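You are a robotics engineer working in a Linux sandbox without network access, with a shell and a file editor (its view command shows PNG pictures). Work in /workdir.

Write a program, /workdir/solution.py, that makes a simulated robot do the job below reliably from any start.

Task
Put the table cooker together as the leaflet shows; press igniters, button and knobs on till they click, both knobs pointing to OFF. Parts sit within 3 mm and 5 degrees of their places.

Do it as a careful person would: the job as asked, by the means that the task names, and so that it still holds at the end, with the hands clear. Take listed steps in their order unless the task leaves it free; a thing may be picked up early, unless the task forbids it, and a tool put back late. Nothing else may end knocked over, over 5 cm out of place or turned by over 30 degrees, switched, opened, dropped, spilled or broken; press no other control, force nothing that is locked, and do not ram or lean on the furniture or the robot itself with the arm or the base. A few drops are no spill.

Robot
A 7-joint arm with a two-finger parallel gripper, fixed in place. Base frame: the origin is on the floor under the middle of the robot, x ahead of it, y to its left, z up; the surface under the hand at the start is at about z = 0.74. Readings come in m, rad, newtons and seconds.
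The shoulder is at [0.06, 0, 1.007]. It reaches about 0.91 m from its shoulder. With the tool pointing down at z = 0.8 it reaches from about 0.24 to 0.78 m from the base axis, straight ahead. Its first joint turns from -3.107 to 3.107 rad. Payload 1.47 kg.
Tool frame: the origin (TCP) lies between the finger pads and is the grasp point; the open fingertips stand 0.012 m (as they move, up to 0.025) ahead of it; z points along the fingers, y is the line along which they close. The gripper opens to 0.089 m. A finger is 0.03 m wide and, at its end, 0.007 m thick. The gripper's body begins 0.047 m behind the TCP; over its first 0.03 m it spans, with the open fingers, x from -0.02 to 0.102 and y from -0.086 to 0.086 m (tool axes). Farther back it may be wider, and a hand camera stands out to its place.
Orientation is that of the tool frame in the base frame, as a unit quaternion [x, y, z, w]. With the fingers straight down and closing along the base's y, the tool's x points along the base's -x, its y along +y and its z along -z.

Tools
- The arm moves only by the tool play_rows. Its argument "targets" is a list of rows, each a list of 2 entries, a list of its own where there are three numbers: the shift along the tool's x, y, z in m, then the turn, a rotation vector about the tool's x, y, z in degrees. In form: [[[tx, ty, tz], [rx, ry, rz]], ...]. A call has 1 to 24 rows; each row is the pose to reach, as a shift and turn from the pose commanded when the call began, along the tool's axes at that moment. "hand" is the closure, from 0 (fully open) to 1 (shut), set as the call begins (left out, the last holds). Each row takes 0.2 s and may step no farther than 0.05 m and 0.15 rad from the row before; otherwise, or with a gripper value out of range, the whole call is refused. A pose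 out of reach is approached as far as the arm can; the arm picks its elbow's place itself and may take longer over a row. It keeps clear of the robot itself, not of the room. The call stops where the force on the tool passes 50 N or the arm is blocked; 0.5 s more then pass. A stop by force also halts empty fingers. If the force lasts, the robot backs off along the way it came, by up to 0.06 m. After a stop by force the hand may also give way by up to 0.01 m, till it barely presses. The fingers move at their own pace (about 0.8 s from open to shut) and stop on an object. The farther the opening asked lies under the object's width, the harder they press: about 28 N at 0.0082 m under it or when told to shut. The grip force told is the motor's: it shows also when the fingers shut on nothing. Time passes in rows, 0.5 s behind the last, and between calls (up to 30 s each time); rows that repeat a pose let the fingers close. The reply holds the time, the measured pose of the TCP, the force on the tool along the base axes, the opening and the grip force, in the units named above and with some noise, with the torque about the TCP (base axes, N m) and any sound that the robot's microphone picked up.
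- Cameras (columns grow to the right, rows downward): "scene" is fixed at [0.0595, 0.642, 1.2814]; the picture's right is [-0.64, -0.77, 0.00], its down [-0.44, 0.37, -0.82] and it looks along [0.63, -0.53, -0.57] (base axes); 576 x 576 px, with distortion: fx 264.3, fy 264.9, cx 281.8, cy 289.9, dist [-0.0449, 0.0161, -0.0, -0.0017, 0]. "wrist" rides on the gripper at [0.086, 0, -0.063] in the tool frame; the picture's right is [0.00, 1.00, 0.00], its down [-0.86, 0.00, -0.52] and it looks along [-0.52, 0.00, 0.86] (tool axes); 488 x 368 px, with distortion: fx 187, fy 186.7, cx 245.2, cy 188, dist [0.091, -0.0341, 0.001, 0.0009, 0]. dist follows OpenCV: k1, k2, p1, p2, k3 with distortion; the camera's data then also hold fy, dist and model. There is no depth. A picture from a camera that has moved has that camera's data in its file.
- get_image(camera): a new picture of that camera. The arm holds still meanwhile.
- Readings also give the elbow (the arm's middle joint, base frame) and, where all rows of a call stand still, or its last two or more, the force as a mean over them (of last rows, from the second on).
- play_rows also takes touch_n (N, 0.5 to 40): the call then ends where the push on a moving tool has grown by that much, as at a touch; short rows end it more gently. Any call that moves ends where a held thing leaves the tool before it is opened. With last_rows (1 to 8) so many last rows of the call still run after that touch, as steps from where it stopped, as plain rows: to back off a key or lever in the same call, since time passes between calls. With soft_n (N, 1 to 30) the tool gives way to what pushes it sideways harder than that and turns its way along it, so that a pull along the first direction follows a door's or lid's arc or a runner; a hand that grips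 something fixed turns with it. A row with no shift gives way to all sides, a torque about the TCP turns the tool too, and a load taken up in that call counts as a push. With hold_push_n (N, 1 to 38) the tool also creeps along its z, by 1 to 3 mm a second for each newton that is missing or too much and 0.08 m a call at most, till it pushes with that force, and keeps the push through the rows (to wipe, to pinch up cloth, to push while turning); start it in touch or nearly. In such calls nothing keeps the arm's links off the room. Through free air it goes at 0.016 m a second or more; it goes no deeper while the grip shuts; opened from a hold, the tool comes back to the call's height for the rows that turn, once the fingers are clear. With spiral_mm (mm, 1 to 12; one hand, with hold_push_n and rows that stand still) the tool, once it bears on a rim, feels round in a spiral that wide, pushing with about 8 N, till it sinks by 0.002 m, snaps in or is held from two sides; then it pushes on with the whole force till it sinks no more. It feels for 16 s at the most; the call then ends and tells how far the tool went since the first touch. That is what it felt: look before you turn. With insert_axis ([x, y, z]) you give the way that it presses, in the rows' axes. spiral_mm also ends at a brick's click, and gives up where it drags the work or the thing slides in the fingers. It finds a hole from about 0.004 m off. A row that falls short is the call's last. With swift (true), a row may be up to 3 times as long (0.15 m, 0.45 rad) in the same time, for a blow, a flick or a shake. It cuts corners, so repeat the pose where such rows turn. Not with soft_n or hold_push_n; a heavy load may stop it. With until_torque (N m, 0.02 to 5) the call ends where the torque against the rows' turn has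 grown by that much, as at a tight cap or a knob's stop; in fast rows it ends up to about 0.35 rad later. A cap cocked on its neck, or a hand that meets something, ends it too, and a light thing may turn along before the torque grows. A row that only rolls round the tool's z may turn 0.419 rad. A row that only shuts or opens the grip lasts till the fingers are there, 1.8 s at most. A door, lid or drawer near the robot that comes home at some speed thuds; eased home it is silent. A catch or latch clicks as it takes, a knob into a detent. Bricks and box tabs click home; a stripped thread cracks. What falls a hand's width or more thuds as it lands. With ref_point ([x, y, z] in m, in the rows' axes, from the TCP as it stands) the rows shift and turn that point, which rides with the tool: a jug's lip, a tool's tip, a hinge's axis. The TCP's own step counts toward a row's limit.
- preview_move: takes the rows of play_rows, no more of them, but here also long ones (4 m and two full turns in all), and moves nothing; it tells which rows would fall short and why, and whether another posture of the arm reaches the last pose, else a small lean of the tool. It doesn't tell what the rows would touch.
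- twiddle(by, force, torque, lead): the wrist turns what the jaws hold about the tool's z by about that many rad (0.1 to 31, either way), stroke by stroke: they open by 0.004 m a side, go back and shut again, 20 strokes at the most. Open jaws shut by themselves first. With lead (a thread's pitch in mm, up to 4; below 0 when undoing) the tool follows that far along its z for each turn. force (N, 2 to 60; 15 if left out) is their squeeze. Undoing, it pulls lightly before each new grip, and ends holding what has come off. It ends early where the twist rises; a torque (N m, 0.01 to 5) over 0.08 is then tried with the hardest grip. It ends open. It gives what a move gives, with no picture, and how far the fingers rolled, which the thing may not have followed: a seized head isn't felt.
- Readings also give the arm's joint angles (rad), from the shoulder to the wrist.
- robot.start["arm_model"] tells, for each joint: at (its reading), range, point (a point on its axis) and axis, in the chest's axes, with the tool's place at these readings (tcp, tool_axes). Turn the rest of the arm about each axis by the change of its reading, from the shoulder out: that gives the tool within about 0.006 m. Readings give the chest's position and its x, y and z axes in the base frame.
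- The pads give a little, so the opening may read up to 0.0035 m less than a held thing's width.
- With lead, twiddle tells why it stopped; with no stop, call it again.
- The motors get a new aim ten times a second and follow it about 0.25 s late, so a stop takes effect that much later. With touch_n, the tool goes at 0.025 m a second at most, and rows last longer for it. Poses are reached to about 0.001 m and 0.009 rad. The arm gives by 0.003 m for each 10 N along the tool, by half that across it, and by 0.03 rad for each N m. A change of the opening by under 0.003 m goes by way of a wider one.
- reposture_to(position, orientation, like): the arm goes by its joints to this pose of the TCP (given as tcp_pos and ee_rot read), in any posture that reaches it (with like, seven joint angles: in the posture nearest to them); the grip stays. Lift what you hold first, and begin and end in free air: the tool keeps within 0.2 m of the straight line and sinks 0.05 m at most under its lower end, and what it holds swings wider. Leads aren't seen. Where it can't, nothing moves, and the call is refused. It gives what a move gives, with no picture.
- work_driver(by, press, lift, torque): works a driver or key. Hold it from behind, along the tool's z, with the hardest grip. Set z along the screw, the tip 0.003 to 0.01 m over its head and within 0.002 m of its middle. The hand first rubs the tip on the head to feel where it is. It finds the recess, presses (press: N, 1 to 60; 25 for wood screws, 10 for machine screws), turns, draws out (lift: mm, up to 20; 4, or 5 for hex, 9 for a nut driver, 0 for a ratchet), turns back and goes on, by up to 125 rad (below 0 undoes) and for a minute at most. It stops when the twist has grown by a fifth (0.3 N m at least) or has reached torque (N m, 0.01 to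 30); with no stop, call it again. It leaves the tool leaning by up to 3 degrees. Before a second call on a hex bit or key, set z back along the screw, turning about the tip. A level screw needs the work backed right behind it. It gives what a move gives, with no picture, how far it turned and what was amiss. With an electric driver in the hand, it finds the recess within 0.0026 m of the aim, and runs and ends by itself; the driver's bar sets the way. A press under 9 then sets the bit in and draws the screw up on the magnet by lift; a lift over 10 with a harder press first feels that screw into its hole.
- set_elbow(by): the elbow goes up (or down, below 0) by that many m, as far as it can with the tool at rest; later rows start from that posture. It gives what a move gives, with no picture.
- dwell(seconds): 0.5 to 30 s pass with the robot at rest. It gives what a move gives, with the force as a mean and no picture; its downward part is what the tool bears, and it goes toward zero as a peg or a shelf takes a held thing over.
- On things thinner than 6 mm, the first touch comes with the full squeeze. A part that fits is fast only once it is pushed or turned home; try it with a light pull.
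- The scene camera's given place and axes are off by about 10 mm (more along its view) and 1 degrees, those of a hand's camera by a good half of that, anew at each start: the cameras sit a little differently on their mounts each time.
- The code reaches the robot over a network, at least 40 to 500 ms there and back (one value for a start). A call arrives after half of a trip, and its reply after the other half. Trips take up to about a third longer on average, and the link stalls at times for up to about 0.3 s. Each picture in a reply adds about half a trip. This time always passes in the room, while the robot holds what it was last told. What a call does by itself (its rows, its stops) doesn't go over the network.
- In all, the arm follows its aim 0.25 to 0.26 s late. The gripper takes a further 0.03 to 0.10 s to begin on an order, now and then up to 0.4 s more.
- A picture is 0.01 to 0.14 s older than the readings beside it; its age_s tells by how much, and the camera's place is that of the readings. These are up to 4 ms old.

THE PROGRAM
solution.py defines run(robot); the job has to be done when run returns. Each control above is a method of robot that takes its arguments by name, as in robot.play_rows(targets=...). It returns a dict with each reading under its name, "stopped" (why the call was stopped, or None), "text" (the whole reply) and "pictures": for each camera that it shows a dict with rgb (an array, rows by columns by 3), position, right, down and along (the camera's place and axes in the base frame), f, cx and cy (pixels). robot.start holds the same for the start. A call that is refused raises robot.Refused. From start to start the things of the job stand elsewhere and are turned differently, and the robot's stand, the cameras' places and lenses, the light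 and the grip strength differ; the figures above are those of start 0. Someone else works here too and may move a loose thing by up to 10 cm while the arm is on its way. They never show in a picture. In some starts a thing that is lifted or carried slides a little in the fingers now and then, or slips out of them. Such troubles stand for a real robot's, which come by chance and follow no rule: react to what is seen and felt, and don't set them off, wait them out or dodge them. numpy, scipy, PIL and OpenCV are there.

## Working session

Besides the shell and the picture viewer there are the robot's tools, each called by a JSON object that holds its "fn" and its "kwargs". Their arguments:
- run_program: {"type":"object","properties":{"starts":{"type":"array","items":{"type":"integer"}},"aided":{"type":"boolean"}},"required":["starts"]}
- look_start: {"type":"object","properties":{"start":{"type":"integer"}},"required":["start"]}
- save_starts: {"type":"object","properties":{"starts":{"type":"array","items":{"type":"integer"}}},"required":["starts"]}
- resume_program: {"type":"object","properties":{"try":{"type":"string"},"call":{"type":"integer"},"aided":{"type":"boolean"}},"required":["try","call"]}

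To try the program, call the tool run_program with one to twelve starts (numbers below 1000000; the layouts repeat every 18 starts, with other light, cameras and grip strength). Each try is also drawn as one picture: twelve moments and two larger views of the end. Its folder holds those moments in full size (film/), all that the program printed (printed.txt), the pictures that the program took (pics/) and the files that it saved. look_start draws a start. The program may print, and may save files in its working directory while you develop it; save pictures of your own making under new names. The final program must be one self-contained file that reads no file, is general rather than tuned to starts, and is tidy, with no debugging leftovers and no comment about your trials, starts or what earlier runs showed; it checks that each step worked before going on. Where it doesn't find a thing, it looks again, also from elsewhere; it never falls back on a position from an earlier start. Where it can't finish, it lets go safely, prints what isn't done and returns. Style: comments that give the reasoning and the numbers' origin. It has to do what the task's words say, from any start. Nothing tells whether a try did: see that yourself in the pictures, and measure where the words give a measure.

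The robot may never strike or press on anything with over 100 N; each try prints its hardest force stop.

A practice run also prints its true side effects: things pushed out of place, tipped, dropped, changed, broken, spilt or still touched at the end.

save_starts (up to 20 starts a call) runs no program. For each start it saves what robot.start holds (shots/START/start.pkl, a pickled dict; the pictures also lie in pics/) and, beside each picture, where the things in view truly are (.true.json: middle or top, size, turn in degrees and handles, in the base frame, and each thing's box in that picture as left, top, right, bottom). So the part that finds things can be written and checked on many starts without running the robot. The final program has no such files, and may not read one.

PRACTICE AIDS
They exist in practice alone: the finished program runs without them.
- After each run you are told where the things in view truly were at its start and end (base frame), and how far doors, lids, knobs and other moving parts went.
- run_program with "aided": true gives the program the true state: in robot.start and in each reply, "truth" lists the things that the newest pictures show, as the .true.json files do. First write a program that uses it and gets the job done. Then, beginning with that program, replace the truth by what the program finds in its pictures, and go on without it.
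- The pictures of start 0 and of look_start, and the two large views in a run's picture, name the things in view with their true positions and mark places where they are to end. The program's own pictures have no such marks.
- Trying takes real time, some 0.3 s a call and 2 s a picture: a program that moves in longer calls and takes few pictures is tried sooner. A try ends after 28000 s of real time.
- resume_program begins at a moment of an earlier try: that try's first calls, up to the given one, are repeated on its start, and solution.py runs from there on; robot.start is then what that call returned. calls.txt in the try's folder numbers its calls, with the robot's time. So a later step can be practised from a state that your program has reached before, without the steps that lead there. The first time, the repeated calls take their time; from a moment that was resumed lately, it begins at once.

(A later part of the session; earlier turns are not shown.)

```bash
cd /workdir/dev; cat src/i_job.py
```

```text
# -------------------------------------------------------------------- the job

# Turn, forward lean and sideways lean (degrees) of the hand for the calibration's views.
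CALIBRATION_VIEWS = (150, 0, 0), (90, 25, 0), (30, 0, 20), (-30, 30, 0), (-90, 0, -20), (-150, 0, 0)
# What the survey looks at (mm, cooker's frame); each view covers about 0.2 m all round.
SURVEY_SPOTS = ((230, 350), (40, 330), (-130, 380), (-160, 190), (-160, 0),
                (-160, -190), (-130, -380), (40, -330), (230, -350))
ATTEMPTS = 10


class Job:
    def __init__(self, robot):
        self.robot, self.arm, self.table = robot, Arm(robot), Table()
        self.mover = Mover(self.arm, self.table)
        self.planner = Planner(self.mover)
        self.seats, self.hold_width = leaflet_steps(), None

    # ---- looking

    def overview(self, bearing):
        """New pictures of both cameras, with the hand well over the leaflet's height, in this direction."""
        arm, z = self.arm, self.table.z + 0.42
        high = Pose(0.42 * level(bearing) + z * UP, hand_down(bearing, -0.5 * level(bearing + np.pi / 2)))
        with suppress(NoWay):
            arm.follow(arm.rows_to(self.mover.lifted(arm.pose, z)))
            arm.follow(arm.rows_to(high))
        return [arm.look_scene(), arm.look()]

    def calibration_views(self, target):
        arm, views = self.arm, []
        side = -np.sign(arm.angles[6]) or 1  # the hand begins on the side that it is already turned to
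        for swing, pitch, sway in np.array(CALIBRATION_VIEWS) * DEG:
            yaw = arm.bearing(target) + side * swing
            R = hand_down(yaw, sway * level(yaw) - pitch * level(yaw + np.pi / 2))
            with suppress(NoWay):
                self.mover.travel(Pose(target - R @ (np.array([-0.08, 0, 0.225]) + arm.mount.camera.p), R))
                views.append(arm.look())
        return views

    def find_cooker(self):
        """Finds the cooker and the leaflet, and calibrates the hand camera.  Returns the views of the cooker."""
        table, mount, start = self.table, self.arm.mount, self.robot.start
        for bearing in (None, 0, 50 * DEG, -50 * DEG):
            far = ([View(start["pictures"]["scene"]), View(start["pictures"]["wrist"], mount, start)]
                   if bearing is None else self.overview(bearing))
            rough, score = spot_cooker(far, table.z + COOKER_HEIGHT)
            if score > 0.3:
                table.cooker, table.frame = Body(COOKER, rough), rough
                views = self.calibration_views(rough.p)
                if len(views) > 2 and (pose := calibrate(mount, views, rough)):
                    break
            print("The cooker is not to be made out; looking again.")
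        else:
            raise Hopeless("the cooker is not to be found")
        table.frame = table.cooker.pose = pose
        table.z = pose.p[2] - COOKER_HEIGHT
        far[1].update()
        leaflet = spot_leaflet(far + views, pose) or spot_leaflet(self.overview(self.arm.bearing(pose.p)) + views, pose)
        if leaflet:
            table.leaflet = Body(LEAFLET, leaflet)
            fit_leaflet(views, table)
        return views

    def survey(self, more_views=(), offset=(0, 0), missing=None):
        """Looks over the whole table and notes the boards and every loose part.  A missing kind is also
        sought as if it had fallen; that finds much that isn't there, so each find gets a close look."""
        table, cooker = self.table, self.table.cooker.pose
        spots = [cooker(np.array([x + offset[0], y + offset[1] * np.sign(y), -50]) * MM) for x, y in SURVEY_SPOTS]
        if norm(spots[-1] - self.arm.pose.p) < norm(spots[0] - self.arm.pose.p):
            spots.reverse()
        views = [view for view in (self.mover.look_at(spot, 0.25) for spot in spots) if view]
        if not views:
            raise NoWay("the arm can't get over the table")
        if table.grey is None:
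            table.grey = table_grey(views, table)
        if table.leaflet:
            fit_leaflet([*views, *more_views], table)
        table.boards = list(find_boards(views, table))
        table.parts = [part for part in table.parts if part.seat]
        area = cooker(grid(0.31, 0.56, 2.5 * MM) + [0.06, 0, -0.045])
        table.parts += sightings(self.wanted(), [*views, *more_views], table, area, table.screens())
        if missing and not any(part.score > SURE for part in self.loose(missing)):
            fallen = sightings([missing], views, table, area, table.screens(), 8, fallen=True)
            known = [part for part in table.parts if part.kind is missing]
            for part in [part for part in fallen if not any(map(part.overlaps, known))][:3]:
                if self.inspect(part):
                    break

    def loose(self, kind):
        return [part for part in self.table.parts if part.kind is kind and not part.seat]

    def wanted(self):
        return [kind for kind in KINDS if any(seat.kind is kind and not seat.part for seat in self.seats)]

    def search_around(self, point, span):
        """Takes a new look at the loose parts around a point, where something is not as it was."""
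        table = self.table
        point = np.array([*point[:2], table.z + 0.015])
        views = self.mover.close_ups(point, 0.24)
        if views:
            table.parts = [part for part in table.parts
                           if part.seat or np.abs(part.pose.p - point)[:2].max() > span - 0.01]
            area = point + grid(span, span, 2.5 * MM)
            table.parts += sightings(self.wanted(), views, table, area, table.screens(), 1)

    def search_fallen(self, kind, point, span):
        """Looks around a point for a part that may lie in any way.  Notes it and returns it, or None."""
        table = self.table
        point = np.array([*point[:2], table.heights(point[None], [table.cooker])[0] + 0.01])
        views = self.mover.close_ups(point, 0.13 + span + kind.shape.radius / 2)
        area = point + grid(span, span, 1.5 * MM if span < 0.03 else 2.5 * MM)
        found = sightings([kind], views, table, area, table.screens(), 8, fallen=True) if views else []
        found = [part for part in found if not any(other.kind is kind and norm(other.middle - part.middle) < 8 * MM
                                                   for other in table.parts)]
        log("fallen", [(np.round(p.middle, 3).tolist(), round(p.pose.tilt / DEG), round(heading(p.pose.axis) / DEG), round(p.score, 2)) for p in found[:3]])
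        if found and (found[0].score > 0.33 or span > 0.03):
            found[0].inspected = span < 0.03
            table.parts.append(found[0])
            return found[0]
        return None

    def inspect(self, part):
        """Looks at a doubtful part closely; returns what is really there, or None."""
        self.table.parts = [other for other in self.table.parts if other is not part]
        return self.search_fallen(part.kind, part.middle, 0.026 if part.kind.disc else 0.018)

    def locate(self, seat):
        """A loose part for this seat.  If none is known, the table is surveyed again, from other places."""
        def merit(part):
            on_cooker = part.middle[2] > self.table.z + 0.04  # there it is in the way
            return on_cooker + min(part.score, 0.5) - 0.1 * norm(part.pose.p - self.seat_pose(seat).p)

        for offset in ((0, 0), (50, 40), (-30, -60), None):
            while loose := self.loose(seat.kind):
                part = max(loose, key=merit)
                if part.inspected or part.score > SURE and part.kind is not IGNITER and part.pose.tilt < 25 * DEG:
                    return part
                self.inspect(part)
            if offset:
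                print(f"No loose {seat.kind.name} is known; looking over the table again.")
                self.survey(offset=offset, missing=seat.kind)
        raise Hopeless(f"no loose {seat.kind.name} is to be found")

    def still_there(self, part, view):
        """False if the view shows the part's place well, and no such part on it."""
        shifts = grid(3 * MM, 3 * MM, MM).reshape(-1, 3)
        match, seen = edge_scores(part.shape, part.pose, view, shifts, self.table.screens(part))
        near = norm(part.pose.p - view.camera.p) < (0.2 if part.kind is IGNITER else 0.27)
        return not (near and seen.mean() > 0.6 and (match / (seen + 0.05)).max() < 0.14)

    def seat_pose(self, seat):
        return self.table.cooker.pose @ seat.pose

    def fit_cooker(self, view):
        """The cooker's pose near the known one, the share of its edges that fit, and the share in sight."""
        table = self.table
        pose, shares = fit_pose(COOKER, table.cooker.pose, [view], np.array(FLAT) / 8, (3, 2, 1.5), table.parts)
        return pose, *shares[0]

    def follow_cooker(self, view):
        """Notes where the cooker now stands; it is loose, and may have been pushed.  Returns how it has moved."""
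        table, before = self.table, self.table.cooker.pose
        pose, share, _ = self.fit_cooker(view)
        log("cooker", np.round(before.local(pose.p) / MM, 1), round(share, 2))
        if share < 0.4:
            self.arm.shift(0.12 * UP)
            views, shifts, turns = [self.arm.look()], grid(0.024, 0.024, 1.5 * MM), turns_about(UP, 6, 1.5)
            rough = spot_cooker([*views, self.arm.look_scene()], before.p[2])[0]
            fits = [fit_pose(COOKER, best_match(COOKER, start, views, shifts, turns)[0], views, FLAT, (3, 2, 1.5))
                    for start in (before, rough)]
            pose, shares = max(fits, key=lambda fit: fit[1][0, 0])
            if shares[0, 0] < 0.4:
                raise Trouble("the cooker is not to be made out")
        if norm(pose.p - before.p) < 1.3 * MM and angle_between(pose.R[:, 0], before.R[:, 0]) < 0.6 * DEG:
            return Pose()
        table.cooker.pose, moved = pose, pose @ before.inverse()
        for part in table.parts:
            if part.seat:
                part.pose = moved @ part.pose
        return moved

    # ---- handling

    def hover(self, part, grip):
        """Goes over the part with the fingers ready and measures its pose from there.  Returns whether
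        the grip still suits: a knob, for one, may turn out to point the other way."""
        tool, table = part.pose @ grip.tool, self.table
        self.mover.travel(tool.shifted(HOVER * rising(tool)), hand=closure(grip.ready))
        view, screens = self.arm.look(), table.screens(part)
        _, share, in_sight = self.fit_cooker(view)
        if share < 0.2 and in_sight > 0.1:
            self.follow_cooker(self.mover.look_at(table.cooker.pose.p, 0.25) or view)
            raise Trouble("the cooker was no longer where it had been seen")
        gone = [other for other in table.parts if not other.seat and not self.still_there(other, view)]
        table.parts = [other for other in table.parts if other not in gone]
        for other in gone:
            if other.score > SURE or other is part:
                self.search_around(other.pose.p, 0.125)
                raise Trouble(f"the {other.kind.name} was no longer where it had been seen")
        if seen_edges(part.shape, part.pose, view, screens)[2] < 0.4:
            return True
        start = best_match(part.shape, part.pose, [view], grid(4 * MM, 4 * MM, 0.8 * MM), screens=screens)[0]
        seen = fit_part(part.kind, part.pose, [view] + part.views[:2], table, screens)
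        if norm(start.p - part.pose.p) > 2.5 * MM:
            seen = max(seen, fit_part(part.kind, start, [view], table, screens), key=lambda fit: fit.score)
        log("hover", np.round((seen.pose.p - part.pose.p) / MM, 1), round(seen.pose.tilt / DEG), round(part.score, 2), round(seen.score, 2), len(seen.views))
        if seen.score < PLAUSIBLE:
            if not self.inspect(part):
                self.search_around(part.pose.p, 0.125)
            raise Trouble("from close by it didn't look as before")
        before, part.pose, part.views = part.pose, seen.pose, seen.views
        return norm(seen.pose.p - before.p) < 3 * MM and norm(turn_vector(seen.pose.R @ before.R.T)) < 8 * DEG

    def pick(self, part, grip):
        arm, tool = self.arm, part.pose @ grip.tool
        way = rising(tool)
        arm.follow(arm.rows_to(tool.shifted(0.03 * way), 0.015))
        arm.settle(tool.p + 0.03 * way, MM)
        touched = arm.shift(tool.p - arm.pose.p, 4 * MM, touch_n=6)
        if not touched:
            arm.settle(tool.p, 0.7 * MM)
        if norm(tool.p - arm.pose.p) > 2.5 * MM:
            log("short by", np.round((tool.p - arm.pose.p) / MM, 1), touched)
            arm.shift(HOVER * way)
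            if touched:
                self.search_around(part.pose.p, 0.125)
            raise Trouble("the fingers met something on their way down" if touched else "the arm fell short of it")
        arm.set_hand(0)
        log("grip", round(arm.width / MM, 1), round(grip.width / MM, 1), np.round(tool.local(arm.pose.p) / MM, 1), arm.reply["ft_force"])
        if abs(arm.width + MM - grip.width) > 3.5 * MM:
            found, part.inspected, part.score = arm.width, False, 0.4
            arm.set_hand(max(grip.ready, found + 0.006))
            arm.shift(HOVER * way)
            self.search_around(part.pose.p, 0.125)
            raise Trouble(f"the fingers closed to {found / MM:.0f} mm instead of {grip.width / MM:.0f} mm")
        # The pads centre the part between them; along them it stays where it stood.
        off = arm.pose.local(part.pose(grip.spot)) - grip.part(grip.spot)
        self.mover.held, self.mover.grip = part, grip.slid(np.array([off[0], 0, off[2], 0, 0, 0]))
        self.hold_width = arm.width
        arm.shift(0.015 * way, 5 * MM)
        arm.shift((HOVER - 0.015) * UP, 0.02)

    def measure_grip(self, view):
        """Measures how the part sits in the fingers: it can slide along the pads and turn about their
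        line.  Returns whether it has done so."""
        part, grip, tool = self.mover.held, self.mover.grip, view.tool
        if abs(self.arm.width - self.hold_width) > 4 * MM:
            raise Lost("the fingers have closed on less than they held")
        slides = grid(8 * MM, 6 * MM, MM).reshape(-1, 3)[:, [0, 2, 1]] + 2 * MM * UP
        starts = []
        for pivot in spread(-20 * DEG, 20 * DEG, 4 * DEG):
            match, seen = edge_scores(part.shape, tool @ grip.slid(np.array([0, 0, 0, 0, pivot, 0])).part, view,
                                      slides @ tool.R.T, count=160)
            scores = match / np.maximum(seen, 0.4) - 8 * norm(slides) - 0.2 * abs(pivot)
            starts.append((scores.max(), np.array([*slides[scores.argmax()], 0, pivot, 0])))
        fits = []
        # One view tells depth poorly: a pose far from the expected one has to fit clearly better to be believed.
        for start, handicap in ((np.zeros(6), 0), (max(starts, key=lambda start: start[0])[1], 0.17)):
            x, shares = fit_edges(part.shape, [view], lambda x, view: (tool @ grip.slid(start + x).part, view.camera),
                                  [0.002, 0.0005, 0.001, 0.02, 0.05, 0.02], (3, 2, 1.5, 1))
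            fits.append((shares[0, 0] - handicap, start + x))
        merit, x = max(fits, key=lambda fit: fit[0])
        moved = norm(grip.slid(x).part(part.shape.surface) - grip.part(part.shape.surface)).mean()
        log("in hand", np.round([f[0] for f in fits], 2), np.round(x[:3] / MM, 1), np.round(x[3:] / DEG, 1), round(moved / MM, 1))
        if merit < 0.2:
            raise Trouble("it is not to be made out in the fingers")
        # A small part in the fingers' shadow is measured to 1.5 mm; where it stood, it was to 0.3 mm.
        if moved > 1.8 * MM or part.shape.radius > 0.04:
            self.mover.grip = grip.slid(x)
        part.pose = tool @ self.mover.grip.part
        if part.kind is KNOB and mark_contrast(part.pose, [view]) < -0.2:
            raise Trouble("its mark is at the other end")
        return moved > 2.5 * MM

    def carry(self, plan, lift):
        """Takes the held part over its goal, till it has come there without sliding; returns the view."""
        mover = self.mover
        for _ in range(4):
            mover.travel((plan.goal @ mover.grip.tool).raised(lift))
            view = self.arm.look()
            if not self.measure_grip(view):
                return view
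            tool = plan.goal @ mover.grip.tool
            room = mover.room(tool.raised(plan.drop + 2 * MM), self.arm.width, [mover.held])
            if room < 0 or not mover.reaches(tool, 0):
                break
        raise Trouble("it has slid in the fingers")

    def lower(self, tool, height):
        """Lowers the tool till it touches, at most to this height over the pose; returns its height over it."""
        self.arm.shift((tool.p[2] + height - self.arm.pose.p[2]) * UP, 1.5 * MM, touch_n=3)
        return self.arm.pose.p[2] - tool.p[2]

    def insert(self, seat, plan):
        """One try at setting the held part into its seat; returns whether it is in."""
        arm = self.arm
        plan.goal = self.follow_cooker(self.carry(plan, seat.entry + 0.022)) @ plan.goal
        tool, depth = plan.goal @ self.mover.grip.tool, plan.drop or -2 * MM
        if norm((tool.p - arm.pose.p)[:2]) > 0.01:
            return False
        over = tool.raised(seat.entry + 5 * MM)
        arm.follow(arm.rows_to(over, 0.01))
        arm.settle(over.p)
        log("over", np.round((arm.pose.p - over.p) / MM, 1), np.round(turn_vector(arm.pose.R @ tool.R.T) / DEG, 1))
        arm.clicked = False
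        height = self.lower(tool, depth)
        log("touch", round(height / MM, 1), "drop", round(plan.drop / MM, 1), arm.clicked)
        # A part that stops this high rests on the rim of its hole, or of its pin.
        rim = max(seat.entry - (4 if seat.clicks else 2.5) * MM, plan.drop + 1.8 * MM)
        if not arm.clicked and rim < height < seat.entry + 4 * MM:
            arm.play([arm.pose] * 4, hold_push_n=12, spiral_mm=4, insert_axis=(-UP @ arm.pose.R).tolist())
            height = arm.pose.p[2] - tool.p[2]
            log("spiral", np.round((arm.pose.p - tool.p) / MM, 1), arm.clicked, arm.reply["stopped"][:60] if arm.reply["stopped"] else None)
            if height < rim and not seat.clicks:  # the spiral has pushed the loose parts to the end of their play
                self.ease_off()
                arm.shift((tool.p - arm.pose.p) * [1, 1, 0], MM, touch_n=4)
                log("centred", np.round((arm.pose.p - tool.p) / MM, 1))
        if seat.clicks:
            home = arm.clicked or height < seat.entry - 2 * MM and self.press_home(tool)
        else:
            if plan.drop + 1.5 * MM < height < seat.entry - 2 * MM:
                height = self.lower(tool, depth)
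            home = height < seat.entry - 1.5 * MM
        if home:
            self.ease_off()
        else:
            arm.shift(0.02 * UP, 2 * MM, touch_n=8)
        return home

    def press_home(self, tool):
        """Presses the held part down till it clicks.  Without a click it may be beside its pin, so it gets a
        light pull; if it holds, it may still be jammed askew, so it is gripped afresh and pressed once more."""
        arm = self.arm
        for afresh in (False, True):
            if afresh:
                arm.set_hand(self.mover.grip.opening(1.5 * MM))
                self.lower(tool, 1.5 * MM)
                arm.set_hand(0)
            arm.shift((tool.p[2] - 6 * MM - arm.pose.p[2]) * UP, MM, touch_n=20)
            log("push", np.round((arm.pose.p - tool.p) / MM, 1), arm.clicked, arm.reply["ft_force"])
            if arm.clicked:
                return True
            self.ease_off()
            pulled = arm.shift(6 * MM * UP, MM, touch_n=5)
            log("pull", np.round((arm.pose.p - tool.p) / MM, 1), pulled)
            if not pulled:
                return False
        return arm.pose.p[2] - tool.p[2] < 4 * MM

    def ease_off(self):
        """Takes back what the arm has given (3 mm for 10 N), or it would spring down as the fingers open."""
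        for _ in range(3):
            push = self.arm.reply["ft_force"][2]
            if push > 4:
                self.arm.shift((push - 2) * 0.3 * MM * UP)

    def release(self):
        part, grip, arm = self.mover.held, self.mover.grip, self.arm
        part.pose, part.views, part.inspected, part.score = arm.pose @ grip.part, [], False, 0.4
        arm.set_hand(grip.opening(RELEASE_GAP))
        self.mover.held = None
        arm.shift(0.015 * rising(arm.pose), 5 * MM)
        arm.shift((HOVER - 0.015) * UP, 0.02)

    def set_down(self, plan):
        """Puts the held part on a free place."""
        tool = plan.goal @ self.mover.grip.tool
        self.mover.travel(tool.raised(0.025))
        self.lower(tool, plan.drop - 3 * MM)
        log("set down", round((self.arm.pose.p[2] - tool.p[2]) / MM, 1), plan.drop)
        self.release()

    def in_place(self, seat, views, least):
        """Whether the views show the part in its seat, with at least this share of its edges.  Seen at a
        slant, a part that sits too high seems shifted."""
        kind, goal, screens = seat.kind, seat.part.pose, self.table.screens(seat.part)
        start = best_match(kind.shape, goal, views, grid(8 * MM, 8 * MM, MM), screens=screens)[0]
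        sway = min(0.05, 2 * MM / kind.foot) if kind is not IGNITER else 0.01
        fits = [fit_pose(kind.shape, pose, views, [0.002, 0.002, 0.0002, tilt, tilt, 0.1 if kind.period else 1e-5],
                         (2, 1.5, 1), screens) for pose, tilt in ((goal, 0.002), (goal, sway), (start, sway))]
        # Black on black, a cap's two rims can be mixed up and seem tilted: that has to fit clearly better.
        pose, shares = fits[np.argmax([fit[1][:, 0].mean() - handicap for fit, handicap in zip(fits, (0, 0.11, 0.12))])]
        off, turned = norm(pose.p - goal.p), norm(turn_vector(pose.R @ goal.R.T))
        log("seated", np.round(goal.local(pose.p) / MM, 1), np.round(turn_vector(pose.R @ goal.R.T) / DEG, 1), np.round([f[1][:, 0].mean() for f in fits], 2), round(mark_contrast(pose, views), 2) if kind is KNOB else "")
        return (shares[:, 0].mean() > least and off < 3 * MM and turned < 4.5 * DEG
                and (kind is not KNOB or mark_contrast(pose, views) > 0))

    def check(self, seat, views, least=0.25):
        """Whether a fitted part sits; in doubt it is looked at from more sides.  If not, it counts as loose again."""
        part = seat.part
        if (self.in_place(seat, views, least + 0.12)
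                or self.in_place(seat, self.mover.close_ups(part.middle, 0.16) or views, least)):
            return True
        if seat.clicks:
            raise Hopeless(f"the {seat.name} has clicked on, but doesn't look right")
        seat.part = part.seat = None
        self.inspect(part)
        return False

    def review(self, near=None):
        """Looks again at the loose parts of both burners, or of one that is near a point, as far as they
        lie open to view.  Returns whether any has been knocked out of its seat."""
        knocked = False
        for side in SIDES:
            well = self.table.cooker.pose(np.array([WELL_X, side * WELL_Y, 10]) * MM)
            seats = [seat for seat in self.seats if seat.part and not seat.clicks and seat.pose.p[1] * side > 0]
            if not seats or near is not None and norm((near - well)[:2]) > 0.13:
                continue
            views = self.mover.close_ups(well, 0.2)
            if views:
                self.follow_cooker(views[len(views) // 2])
            for seat in seats:
                screens = self.table.screens(seat.part)
                shown = [view for view in views if seen_edges(seat.kind.shape, seat.part.pose, view, screens)[2] > 0.45]
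                log("review", seat.name, len(shown))
                if shown and not self.check(seat, shown):
                    print(f"The {seat.name} is no longer in its place.")
                    knocked = True
        return knocked

    def fit(self, seat):
        """One go at a seat: either the part goes in, or it is brought to where it can be gripped for that."""
        part, tried = self.locate(seat), seat.tried
        for _ in range(3):
            plan, direct = self.planner.plan_move(part, seat, tried)
            tool = part.pose @ plan.grip.tool
            log(seat.name, "direct" if direct else "halt", "R", round(norm(part.pose.p[:2]), 2), "tilt", round(part.pose.tilt / DEG), "lean", round(angle_between(tool.axis, -UP) / DEG), round(angle_between((plan.goal @ plan.grip.tool).axis, -UP) / DEG), "roll", round(self.arm.roll(tool), 1), round(self.arm.roll(plan.goal @ plan.grip.tool), 1), np.round(plan.goal.p, 3))
            tried.append(tool)
            if self.hover(part, plan.grip):
                break
            tried.pop()
        else:
            raise Trouble("each look showed it differently")
        self.pick(part, plan.grip)
        if not direct:
            self.carry(plan, 0.04)
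            self.set_down(plan)
            tried.clear()
        elif any(self.insert(seat, plan) for _ in range(3)):
            self.release()
            seat.part, part.seat, part.pose = part, seat, plan.goal
            # A part that lies open to view shows over half of its edges; jammed askew, a third still fit.
            if not self.check(seat, [self.arm.look()], 0.25 if seat.clicks else 0.36):
                raise Trouble("it doesn't sit in its place")
        else:
            raise Trouble("it didn't go into its place")

    def free_hand(self, lost):
        """Looks for a part that has slipped out, or puts away what is still held."""
        part, mover = self.mover.held, self.mover
        if part and not lost:
            plan = self.planner.plan_put_away(part, mover.grip)
            if not plan:
                raise Hopeless(f"there is no free place for the {part.kind.name}")
            with suppress(Lost):
                return self.set_down(plan)
        if part:
            # The loss is told a moment late, so the part lies somewhat back along the way.
            point = (self.arm.pose @ mover.grip.part).p
            back = (part.pose.p - point) * [1, 1, 0]
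            log("lost at", np.round(point, 3), self.arm.width)
            mover.held = None
            self.table.parts.remove(part)
            self.arm.shift(0.03 * UP, hand=0)
            self.search_fallen(part.kind, point + unit(back) * min(norm(back), 0.06), 0.1)

    def recover(self, trouble):
        """After a step that went wrong: frees the hand, and looks at what the mishap may have moved."""
        where, touched = self.arm.pose.p, self.mover.held or isinstance(trouble, Bump)
        self.free_hand(isinstance(trouble, Lost))
        if isinstance(trouble, Bump):
            self.search_around(where, 0.125)
        if touched:
            self.review(where)

    @property
    def open_seats(self):
        return [seat for seat in self.seats if not seat.part]

    def assemble(self):
        """Fills the seats in their order, till a last look finds every part in its place."""
        trouble = None
        while self.open_seats or self.review():
            seat = self.open_seats[0]
            seat.attempts += 1
            if seat.attempts > ATTEMPTS:
                raise Hopeless(f"{ATTEMPTS} attempts at the {seat.name} have failed")
            try:
                if trouble:
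                    self.recover(trouble)
                trouble = None
                self.fit(self.open_seats[0])
            except Hopeless:
                raise
            except Trouble as error:
                print(f"{seat.name}: {error}")
                trouble = error

    def withdraw(self):
        """Leaves the hand empty and well above everything."""
        with suppress(Trouble):
            if self.mover.held:
                self.arm.shift(-0.25 * UP, 0.01, touch_n=3)
                self.release()
        with suppress(Trouble):
            self.arm.shift(max(self.table.z + 0.25 - self.arm.pose.p[2], 0) * UP, 0.02)


def run(robot):
    job = Job(robot)
    try:
        job.survey(job.find_cooker())
        job.assemble()
    except (Trouble, robot.Refused) as trouble:
        print(f"Stopping: {trouble}")
    job.withdraw()
    names = ", ".join(seat.name for seat in job.open_seats)
    print(f"Not done: {names}." if names else "The cooker is assembled.")
```

```bash
cd /workdir/dev; cat src/d_arm.py src/e_table.py
```

```text
# ---------------------------------------------------------------------- arm

OPEN = 0.089
ROW_SHIFT, ROW_TURN = 0.04, 0.12  # a little under the limits of a row
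ROLL_LIMIT = 2.95                 # of the last joint, 0.1 under its range
BEND_LIMIT = -1.35                # of the wrist joint, 0.3 short of its end
LEVER = 0.3                       # a turn of the tool counts as much as the shift of a point this far from it
STIFF = 0.027                     # an agility under this lies within 0.035 m of a singular posture
SWING = 0.45                      # the most that a joint may turn in a row; it does 0.25 in the row's time


class Lost(Trouble):
    """The held part has left the fingers."""


class NoWay(Trouble):
    """The arm can't get to a pose; nothing was touched."""


class Bump(Trouble):
    """The arm has met something on a way that was thought to be clear."""


class Hopeless(Trouble):
    """Another go would not help."""


def hand_down(yaw, lean=(0, 0, 0)):
    """The tool pointing down with the camera on the side yaw, then leaned by a level turn vector."""
    return turn(lean) @ spin(yaw) @ np.diag([1.0, -1, -1])


def yaw_and_lean(R):
    lean = align(-UP, R[:, 2])
    return heading((lean.T @ R)[:, 0]), turn_vector(lean)


def jacobian(points, axes, tcp):
    """How the tool shifts and turns with each joint, from the joints' points and axes."""
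    return np.hstack([np.cross(axes, tcp - points), LEVER * axes]).T


def twist(angles):
    """How far the upper arm or the forearm is rolled.  Past a quarter turn the arm is on its way into a
    mirrored posture, where its joints soon run against their ends."""
    return max(abs(angles[2]), abs(angles[4]))


class Joints:
    """Foretells the joint angles along a path, from the robot's own model of its arm."""

    def __init__(self, start):
        model = start["arm_model"]
        self.at, self.axes = np.array(model["at"]), unit(np.array(model["axis"]))
        self.points, self.tool = np.array(model["point"]) + start["chest position"], reported_tool(start)
        self.limits = np.array(model["range"]).T + [[0.04], [-0.04]]

    def place(self, angles):
        """The tool's pose at these angles, a point on each joint's axis, and those axes."""
        frame, points, axes = Pose(), [], []
        for point, axis, R in zip(self.points, self.axes, turn(self.axes * (angles - self.at)[:, None])):
            points.append(frame(point))
            axes.append(frame.R @ axis)
            frame = frame @ Pose(point - R @ point, R)
        return frame @ self.tool, np.array(points), np.array(axes)

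    def trace(self, angles, poses):
        """The angles at each of the poses in turn, or None if the arm would fall short or swing round.
        The robot goes from row to row with the least motion of its joints."""
        postures = [angles]
        for goal in poses:
            for _ in range(6):
                tool, points, axes = self.place(angles)
                error = np.concatenate([goal.p - tool.p, LEVER * turn_vector(goal.R @ tool.R.T)])
                if norm(error) < 2 * MM:
                    break
                J = jacobian(points, axes, tool.p)
                angles = np.clip(angles + J.T @ np.linalg.solve(J @ J.T + 1e-4 * np.eye(6), error), *self.limits)
            if norm(error) > 2 * MM or np.abs(angles - postures[-1]).max() > SWING:
                return None
            postures.append(angles)
        return postures[1:]


class Arm:
    """Moves the tool through poses in the base frame, and knows what the arm can reach."""

    def __init__(self, robot):
        self.robot, self.mount, self.joints, self.clicked = robot, Mount(robot.start), Joints(robot.start), False
        self.take(robot.start)
        points, back = self.joints.points, -self.pose.axis
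        self.shoulder, wrist = points[0], points[5] - self.pose.p
        self.hand_length, self.wrist_offset = wrist @ back, norm(np.cross(wrist, back))
        bones = points[3] - points[1], points[5] - points[3]
        self.bones = [norm(bone) for bone in bones]
        self.kinks = [angle_between(bone, self.joints.axes[joint]) for bone, joint in zip(bones, (2, 4))]
        self.blocks = []  # where the wrist was when something held the arm up

    def take(self, reply):
        self.reply, self.pose = reply, reported_tool(reply)
        self.width, self.angles = reply["width"], np.array(reply["joint angles"])
        self.clicked |= "snap" in str(reply.get("heard"))

    def order(self, control, **arguments):
        try:
            self.take(control(**arguments))
        except self.robot.Refused as refusal:
            raise NoWay(f"the robot refused a move ({refusal})") from None

    def raise_elbow(self):
        """The elbow drifts sideways over time, where it costs reach.  Raising it takes the twist out of the
        upper arm, unless that is near a quarter turn, from where it would go on to a half turn."""
        aside = (self.reply["elbow"] - self.shoulder) @ level(self.bearing(self.wrist(self.pose)[0]) + np.pi / 2)
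        if abs(aside) > 0.07 and abs(self.angles[2]) < 1.3 and abs(self.roll(self.pose)) < 2.7:
            with suppress(NoWay):
                self.order(self.robot.set_elbow, by=0.3)

    def reposture(self, angles):
        pose = self.joints.place(angles)[0]
        self.order(self.robot.reposture_to, position=pose.p.tolist(), like=angles.tolist(),
                   orientation=Rotation.from_matrix(pose.R).as_quat().tolist())

    def bearing(self, p):
        return heading(p - self.shoulder)

    # For choosing among thousands of poses, the arm is taken to lie in one plane with the tool, elbow up.

    def wrist(self, pose):
        """The point on the tool's axis where the wrist's crank sits, and the wrist joint at its other end.
        That points to the shoulder, and so downward once the tool leans outward."""
        crank = pose.p - self.hand_length * pose.axis
        inward = np.cross(pose.axis, np.cross(self.shoulder - 0.15 * UP - crank, pose.axis))
        return crank, crank + self.wrist_offset * unit(inward)

    def arm_plane(self, pose):
        """The axis that the elbow bends about, its place, and the axes of the upper arm and the forearm."""
        (crank, joint), (upper, fore) = self.wrist(pose), self.bones
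        line, axis = joint - self.shoulder, np.cross(pose.axis, joint - crank)
        axis = unit(np.cross(line, np.cross(axis, line)))
        rise = np.arccos(np.clip((upper ** 2 + line @ line - fore ** 2) / (2 * upper * norm(line)), -1, 1))
        lift, *kinks = turn(np.outer([-rise, -self.kinks[0], self.kinks[1]], axis))
        elbow = self.shoulder + upper * lift @ unit(line)
        return axis, elbow, kinks[0] @ unit(elbow - self.shoulder), kinks[1] @ unit(joint - elbow)

    def spare_stretch(self, pose):
        return sum(self.bones) - norm(self.wrist(pose)[1] - self.shoulder)

    def spare_reach(self, pose):
        """How much farther the arm could stretch or fold.  Folded, it keeps the tool's axis 0.18 m from the
        shoulder (given: 0.24 m from the base's axis), and the camera must stay clear of its first link."""
        near = min(norm((pose(point) - self.shoulder)[:2]) - room for point, room in
                   ((np.zeros(3), 0.175), (-self.hand_length * UP, 0.18), (np.array([0.1, 0, -0.07]), 0.12)))
        return min(self.spare_stretch(pose), near)

    def agility(self, pose):
        """The least singular value of the arm's Jacobian; 0.12 is usual.  Near 0 a tiny move makes the
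        joints swing round, and the tool strays by centimetres meanwhile."""
        (crank, joint), (axis, elbow, upper, fore) = self.wrist(pose), self.arm_plane(pose)
        axes = np.array([UP, unit(np.cross(UP, upper)), upper, axis, fore, axis, pose.axis])
        points = np.array([self.shoulder] * 3 + [elbow, joint, joint, crank])
        return np.linalg.svd(jacobian(points, axes, pose.p), compute_uv=False)[-1]

    def bend(self, pose):
        """The wrist joint's angle."""
        axis, _, _, fore = self.arm_plane(pose)
        return np.arctan2(np.cross(fore, pose.axis) @ axis, fore @ pose.axis)

    def roll(self, pose):
        """The last joint's angle."""
        crank, joint = self.wrist(pose)
        return -heading((crank - joint) @ pose.R)

    def links(self, pose, angles=None):
        """Points along the wrist and the forearm; these are up to 0.055 m thick around them."""
        crank, joint = self.wrist(pose)
        forearm = [joint, self.arm_plane(pose)[1]] if angles is None else self.joints.place(angles)[1][[5, 3]]
        corners = [pose.p - 0.16 * pose.axis, crank - 0.03 * pose.axis, *forearm]
        return np.vstack([np.linspace(a, b, 5) for a, b in zip(corners[:-1], corners[1:])])

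    def between(self, start, goal, roll, step=ROW_SHIFT):
        """Rows on the line from start to goal, turning the way round that keeps the last joint (at roll to
        begin with) within its range."""
        (yaw, lean), (goal_yaw, goal_lean) = yaw_and_lean(start.R), yaw_and_lean(goal.R)
        turned = wrap(goal_yaw - yaw)
        expected = wrap(self.bearing(goal.p) - self.bearing(start.p)) + roll - self.roll(goal)
        if abs(turned) > 0.3 or abs(self.roll(goal)) < 2.7:
            turned = expected + wrap(turned - expected)
        count = max(1, int(np.ceil(max(norm(goal.p - start.p) / step,
                                       (abs(turned) + norm(goal_lean - lean)) / ROW_TURN))))
        # The lean goes round with the yaw, so that a level part in a leaning hand stays level.
        goal_lean = spin(-turned) @ goal_lean
        return [Pose(start.p + t * (goal.p - start.p),
                     spin(t * turned) @ hand_down(yaw, lean + t * (goal_lean - lean)))
                for t in np.arange(1, count + 1) / count]

    def rows_to(self, goal, step=ROW_SHIFT):
        return self.between(self.pose, goal, self.angles[6], step)

    def play(self, poses, **options):
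        """One call.  Rows count from the commanded pose, which lies within a millimetre of the measured one."""
        rows = [[self.pose.local(pose.p).tolist(), (turn_vector(self.pose.R.T @ pose.R) / DEG).tolist()]
                for pose in poses]
        self.order(self.robot.play_rows, targets=rows, **options)
        stopped = self.reply["stopped"] or ""
        if "left the tool" in stopped:
            raise Lost("it slipped out of the fingers")
        return stopped

    def follow(self, poses, **options):
        """Plays a path through free air.  If something is in the way after all, the tool goes back three rows."""
        path = [self.pose, *poses]
        for first in range(0, len(poses), 24):
            piece = poses[first:first + 24]
            if stopped := self.play(piece, **options):
                if "blocked" in stopped:
                    self.blocks.append(self.wrist(self.pose)[0])
                reached = np.argmin([apart(pose, self.pose) for pose in path])
                self.play(self.rows_to(path[max(reached - 3, 0)])[:24])
                raise Bump(f"the arm was stopped on its way ({stopped.split(';')[0]})")
            if apart(piece[-1], self.pose) > 0.012:
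                raise NoWay("the arm fell short of its aim")

    def shift(self, by, step=ROW_SHIFT, **options):
        """A straight move without any turn: the wrist joints stick and jump when asked for tiny turns."""
        count = int(np.clip(np.ceil(norm(by) / step), 1, 24))
        return self.play([self.pose.shifted(by * (k + 1) / count) for k in range(count)], **options)

    def settle(self, p, tolerance=0.4 * MM):
        for _ in range(4):
            if norm(p - self.pose.p) < tolerance:
                break
            self.shift(p - self.pose.p)

    def set_hand(self, width):
        return self.play([self.pose], hand=closure(width))

    def look(self):
        return View(self.robot.get_image(camera="wrist")["pictures"]["wrist"], self.mount, self.reply)

    def look_scene(self):
        return View(self.robot.get_image(camera="scene")["pictures"]["scene"])


def apart(a, b):
    """The way from one pose of the tool to another, as a point up at the wrist may go it."""
    return norm(a.p - b.p) + 0.2 * norm(turn_vector(a.R @ b.R.T))


def closure(width):
    return float(np.clip(1 - width / OPEN, 0, 1))


# ------------------------------------------------------------------ the table

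@lru_cache(maxsize=None)
def hand_points(millimetres):
    """Points on the hand at this opening: close together on the fingers, farther apart behind them."""
    shape = gripper_shape(millimetres * MM)
    return np.vstack([solid.surface((5 if solid.high[2] > -0.01 else 12) * MM) for solid in shape.solids])


class Part(Body):
    """A part where it was last seen, with the views that show it there and how well they do."""

    def __init__(self, kind, pose, views=(), score=0.0):
        super().__init__(kind.shape, pose)
        self.kind, self.views, self.score, self.seat, self.inspected = kind, list(views), score, None, False

    @property
    def middle(self):
        return self.pose(self.shape.height / 2 * UP)

    def overlaps(self, other):
        """Two sightings that run well into each other can't both be true."""
        if other.shape.radius < self.shape.radius:
            return other.overlaps(self)
        if self.shape.radius > 0.04:
            return other.clearance(self.pose(self.kind.face)) < 0 or norm(other.pose.p - self.pose.p) < 0.08
        spine = self.pose(np.outer([0.1, 0.5, 0.9], self.shape.height * UP))
        return other.clearance(spine) < 0.7 * self.shape.radius or norm(other.pose.p - self.pose.p) < 0.015


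class Table:
    """What is known to stand on the table."""

    def __init__(self):
        self.z, self.cooker, self.leaflet, self.boards, self.parts = TABLE_Z, None, None, [], []
        self.grey = None   # the bare table's colour in this light
        self.frame = None  # the cooker's pose when it was first seen

    @property
    def fixtures(self):
        return [body for body in (self.cooker, self.leaflet) if body]

    def screens(self, *skip):
        """What may hide a part."""
        return [body for body in self.fixtures + self.parts if body not in skip]

    def clearance(self, points, skip=(), enough=0.03):
        """The least distance from the points to anything here, as far as it is under enough."""
        room = min(points[:, 2].min() - self.z, self.leaflet.clearance(points, enough) if self.leaflet else enough)
        low = points[points[:, 2] < self.z + 0.095 + enough]  # all else stays under the top of a fitted pan support
        if len(low):
            middle, size = (low.min(0) + low.max(0)) / 2, norm(np.ptp(low, axis=0)) / 2 + enough
            for body in [self.cooker, *self.boards, *self.parts]:
                if body not in skip and norm(body.pose.p - middle) < size + body.shape.radius + 0.02:
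                    room = min(room, body.clearance(low, max(room, MM)))
        return room

    def rim_room(self, points):
        """How far the points keep within the table's sides and back, where walls may stand.  The table is
        1.33 m wide and reaches 0.6 m behind the cooker, which stands in the middle of its width."""
        x, y, _ = self.frame.local(points).T
        return min(0.6 - x.max(), 0.665 - np.abs(y).max())

    def resting(self, points, foot):
        """Origins and axes of things with this foot that stand under the points: flat on the table or on
        a board, or tilted with one side on a board's edge."""
        z, axes = np.full(len(points), self.z), np.tile(UP, (len(points), 1))
        for board in self.boards:
            local = board.pose.local(points) * [1, 1, 0]
            outward = (local - np.clip(local, *board.shape.bounds)) @ board.pose.R.T
            gap = norm(outward)
            tilt = np.arctan2(BOARD_HEIGHT, gap + foot) * ((gap > 0) & (gap < foot))
            z += np.where(gap == 0, BOARD_HEIGHT, foot * np.sin(tilt))
            axes += unit(outward) * np.tan(tilt)[:, None]
        return np.column_stack([points[:, :2], z]), unit(axes)

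    def heights(self, points, bodies):
        """The height of what lies under each point: the table, a board or one of these bodies."""
        return np.max([np.full(len(points), self.z)]
                      + [body.heights(points) for body in self.boards + bodies if body is not self.leaflet], 0)

    def likeness(self, shades, colour, light=LIGHT):
        """How well these shades agree with a colour, from 0 to 1, in the light of this range that suits best."""
        off = shades - self.grey - colour[0]
        off[..., 0] -= np.clip(off[..., 0], *light)
        return np.exp(-0.5 * ((off / colour[1]) ** 2).sum(-1))

    def light(self, shades):
        """The range of the light in which these shades of the table or a board were seen."""
        off = shades[:, None] - self.grey - GROUNDS
        ground = off[norm(off[..., 1:]) < 0.12, 0]
        return np.clip(np.percentile(ground, (35, 65)), *LIGHT) if len(ground) > 4 else LIGHT


class Mover:
    """Takes the hand, and what it holds, from place to place without touching anything."""

    def __init__(self, arm, table):
        self.arm, self.table = arm, table
        self.held, self.grip = None, None  # the part in the hand, and how it is held

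    def room(self, pose, width, skip=(), angles=None):
        """The least gap between the arm at this pose and the things on and around the table."""
        table, hand, links = self.table, pose(hand_points(round(width / MM))), self.arm.links(pose, angles)
        return min(table.clearance(hand, skip), table.clearance(links, skip, 0.09) - 0.06,
                   table.rim_room(hand), table.rim_room(links) - 0.08,
                   *(norm(self.arm.wrist(pose)[0] - block) - 0.04 for block in self.arm.blocks))

    def free_room(self, pose, angles=None):
        room = self.room(pose, self.arm.width, [self.held], angles)
        if self.held:
            room = min(room, self.table.clearance((pose @ self.grip.part)(self.held.shape.surface), [self.held]))
        return room

    def reaches(self, pose, spare=0.012):
        arm = self.arm
        return (arm.spare_reach(pose) > spare and abs(arm.roll(pose)) < ROLL_LIMIT
                and arm.bend(pose) > BEND_LIMIT and arm.agility(pose) > STIFF)

    def lifted(self, pose, z):
        """The pose at a height of at least z, drawn in as far as the arm's reach then asks."""
        if pose.p[2] >= z:
            return pose
        pose = pose.raised(z - pose.p[2])
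        return pose.shifted(1.2 * min(self.arm.spare_stretch(pose) - 5 * MM, 0) * level(self.arm.bearing(pose.p)))

    def ways(self, goal):
        """The corners of ways to the goal, the lowest first: straight, over the top, by way of the cooker's
        middle, or by way of a place farther out, where the hand can lean over without the wrist flipping."""
        arm, start = self.arm, self.arm.pose
        for z in min(start.p[2], goal.p[2]) + np.array([0, 0.03, 0.06, 0.09, 0.13, 0.18, 0.25]):
            first, last = self.lifted(start, z), self.lifted(goal, z)
            yield first, last, goal
            direct = arm.between(first, last, arm.angles[6])
            middle = np.array([*self.table.cooker.pose.p[:2], max(z, self.table.z + 0.15)])
            yield first, Pose(middle, direct[len(direct) // 2].R), last, goal
            if max(angle_between(pose.axis, -UP) for pose in (start, goal)) > 25 * DEG:
                leaning = max((first, last), key=lambda pose: pose.axis[2])
                out = 0.12 * level(arm.bearing(leaning.p))
                yield first, Pose(leaning.p + out, first.R), Pose(leaning.p + out, last.R), last, goal

    def rows_through(self, corners):
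        """The rows through these corners and the joint angles at each, or nothing if the arm can't follow."""
        arm = self.arm
        path, postures = [arm.pose], [arm.angles]
        for corner in corners:
            if apart(corner, path[-1]) > MM or corner is corners[-1]:
                # The arm lags by a quarter of a second: a repeated row keeps it from cutting the corner.
                rows = arm.between(path[-1], corner, postures[-1][6]) + [corner] * (corner is not corners[-1])
                if not (traced := arm.joints.trace(postures[-1], rows)):
                    return [], []
                path, postures = path + rows, postures + traced
        return path[1:], postures[1:]

    def route(self, goal, most_twist=1.9):
        """The first of the ways that is clear; near its ends it may be as tight as these are."""
        arm = self.arm
        start_room, least = self.free_room(arm.pose, arm.angles), min(0, arm.spare_reach(arm.pose) - 2 * MM)
        for corners in self.ways(goal):
            path, postures = self.rows_through(corners)
            if not path or twist(postures[-1]) > most_twist or min(map(arm.spare_reach, path)) < least:
                continue
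            ends = (arm.pose, start_room), (goal, max(self.free_room(goal, postures[-1]), 0))
            # Where a joint turns fast, the tool strays from its line.
            margins = 0.015 + 0.07 * np.maximum(np.abs(np.diff([arm.angles, *postures], axis=0)).max(1) - 0.25, 0)
            for end, room in ends:
                margins = np.minimum(margins, [room - MM + 0.3 * norm(pose.p - end.p) for pose in path])
            if all(self.free_room(pose, angles) > margin for pose, angles, margin in zip(path, postures, margins)):
                return path
        raise NoWay("there is no clear way for the arm")

    def untwist(self):
        """Brings the arm back to its plain posture, which the robot does by a wide swing of its own choosing.
        So it is done 0.25 m over the table's near side, as far as the hand can get there."""
        arm = self.arm
        plain = np.array([arm.bearing(self.table.cooker.pose.p), -0.5, 0, 2.4, 0, 1.24, 0])
        try:
            arm.follow(self.route(arm.joints.place(plain)[0], np.inf))
        except NoWay:
            arm.shift(self.lifted(arm.pose, self.table.z + 0.3).p - arm.pose.p, 0.02, touch_n=8)
        log("untwist", np.round(arm.angles, 1))
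        arm.reposture(plain)
        log("untwisted", np.round(arm.angles, 1))

    def travel(self, goal, **options):
        """The arm is untwisted if it finds no way otherwise, and with an empty hand already as a precaution."""
        arm = self.arm
        arm.raise_elbow()
        if not self.held and (abs(arm.angles[2]) > 1.1 or abs(arm.angles[4]) > 1.6):
            self.untwist()
        try:
            path = self.route(goal)
        except NoWay:
            if twist(arm.angles) < 0.5:
                raise
            self.untwist()
            path = self.route(goal)
        arm.follow(path, **options)

    def viewpoints(self, target, distance, slant, side):
        """Poses from which the hand camera sees the target past the fingers, the best first.  The line of
        sight should slant so much from the vertical, with the camera turned by side from straight outward."""
        camera, bearing, options = self.arm.mount.camera.p, self.arm.bearing(target), []
        for swing, lean, inward in itertools.product(np.array([0, 30, -30, 60, -60, 90, -90, 120, -120]) * DEG,
                                                     np.array([0, 15, 30, 45, 58]) * DEG,
                                                     np.array([5, 18, 31]) * DEG):
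            # The picture spans from 13 degrees outside the tool's axis to the fingertips, 45 degrees inside.
            R = hand_down(bearing + swing, -lean * level(bearing + swing + np.pi / 2))
            pose = Pose(target - R @ (distance * np.array([-np.sin(inward), 0, np.cos(inward)]) + camera), R)
            cost = abs(abs(lean - inward) - slant) + 0.2 * lean + 0.3 * abs(inward - 25 * DEG)
            options.append((cost + (0.4 if side else 0.15) * abs(swing - side), pose))
        for _, pose in sorted(options, key=lambda option: option[0]):
            if self.reaches(pose) and self.free_room(pose) > 0.02 and self.in_sight(target, pose):
                yield pose

    def in_sight(self, target, pose):
        return not any(body.hides(target[None], pose(self.arm.mount.camera.p))[0] for body in self.table.fixtures)

    def look_at(self, target, distance, slant=0.0, side=0.0):
        """A picture of the target from about this distance, or None if the arm can't take one."""
        for farther in (0, 0.05, 0.1):
            for pose in itertools.islice(self.viewpoints(target, distance + farther, slant, side), 3):
                with suppress(NoWay):
                    self.travel(pose)
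                    return self.arm.look()
        return None

    def close_ups(self, target, distance):
        """Pictures of the target from both sides, which tell its height, and from above."""
        ways = np.array([(30, 60), (10, 0), (30, -60)]) * DEG
        return [view for view in (self.look_at(target, distance, *way) for way in ways) if view]
```

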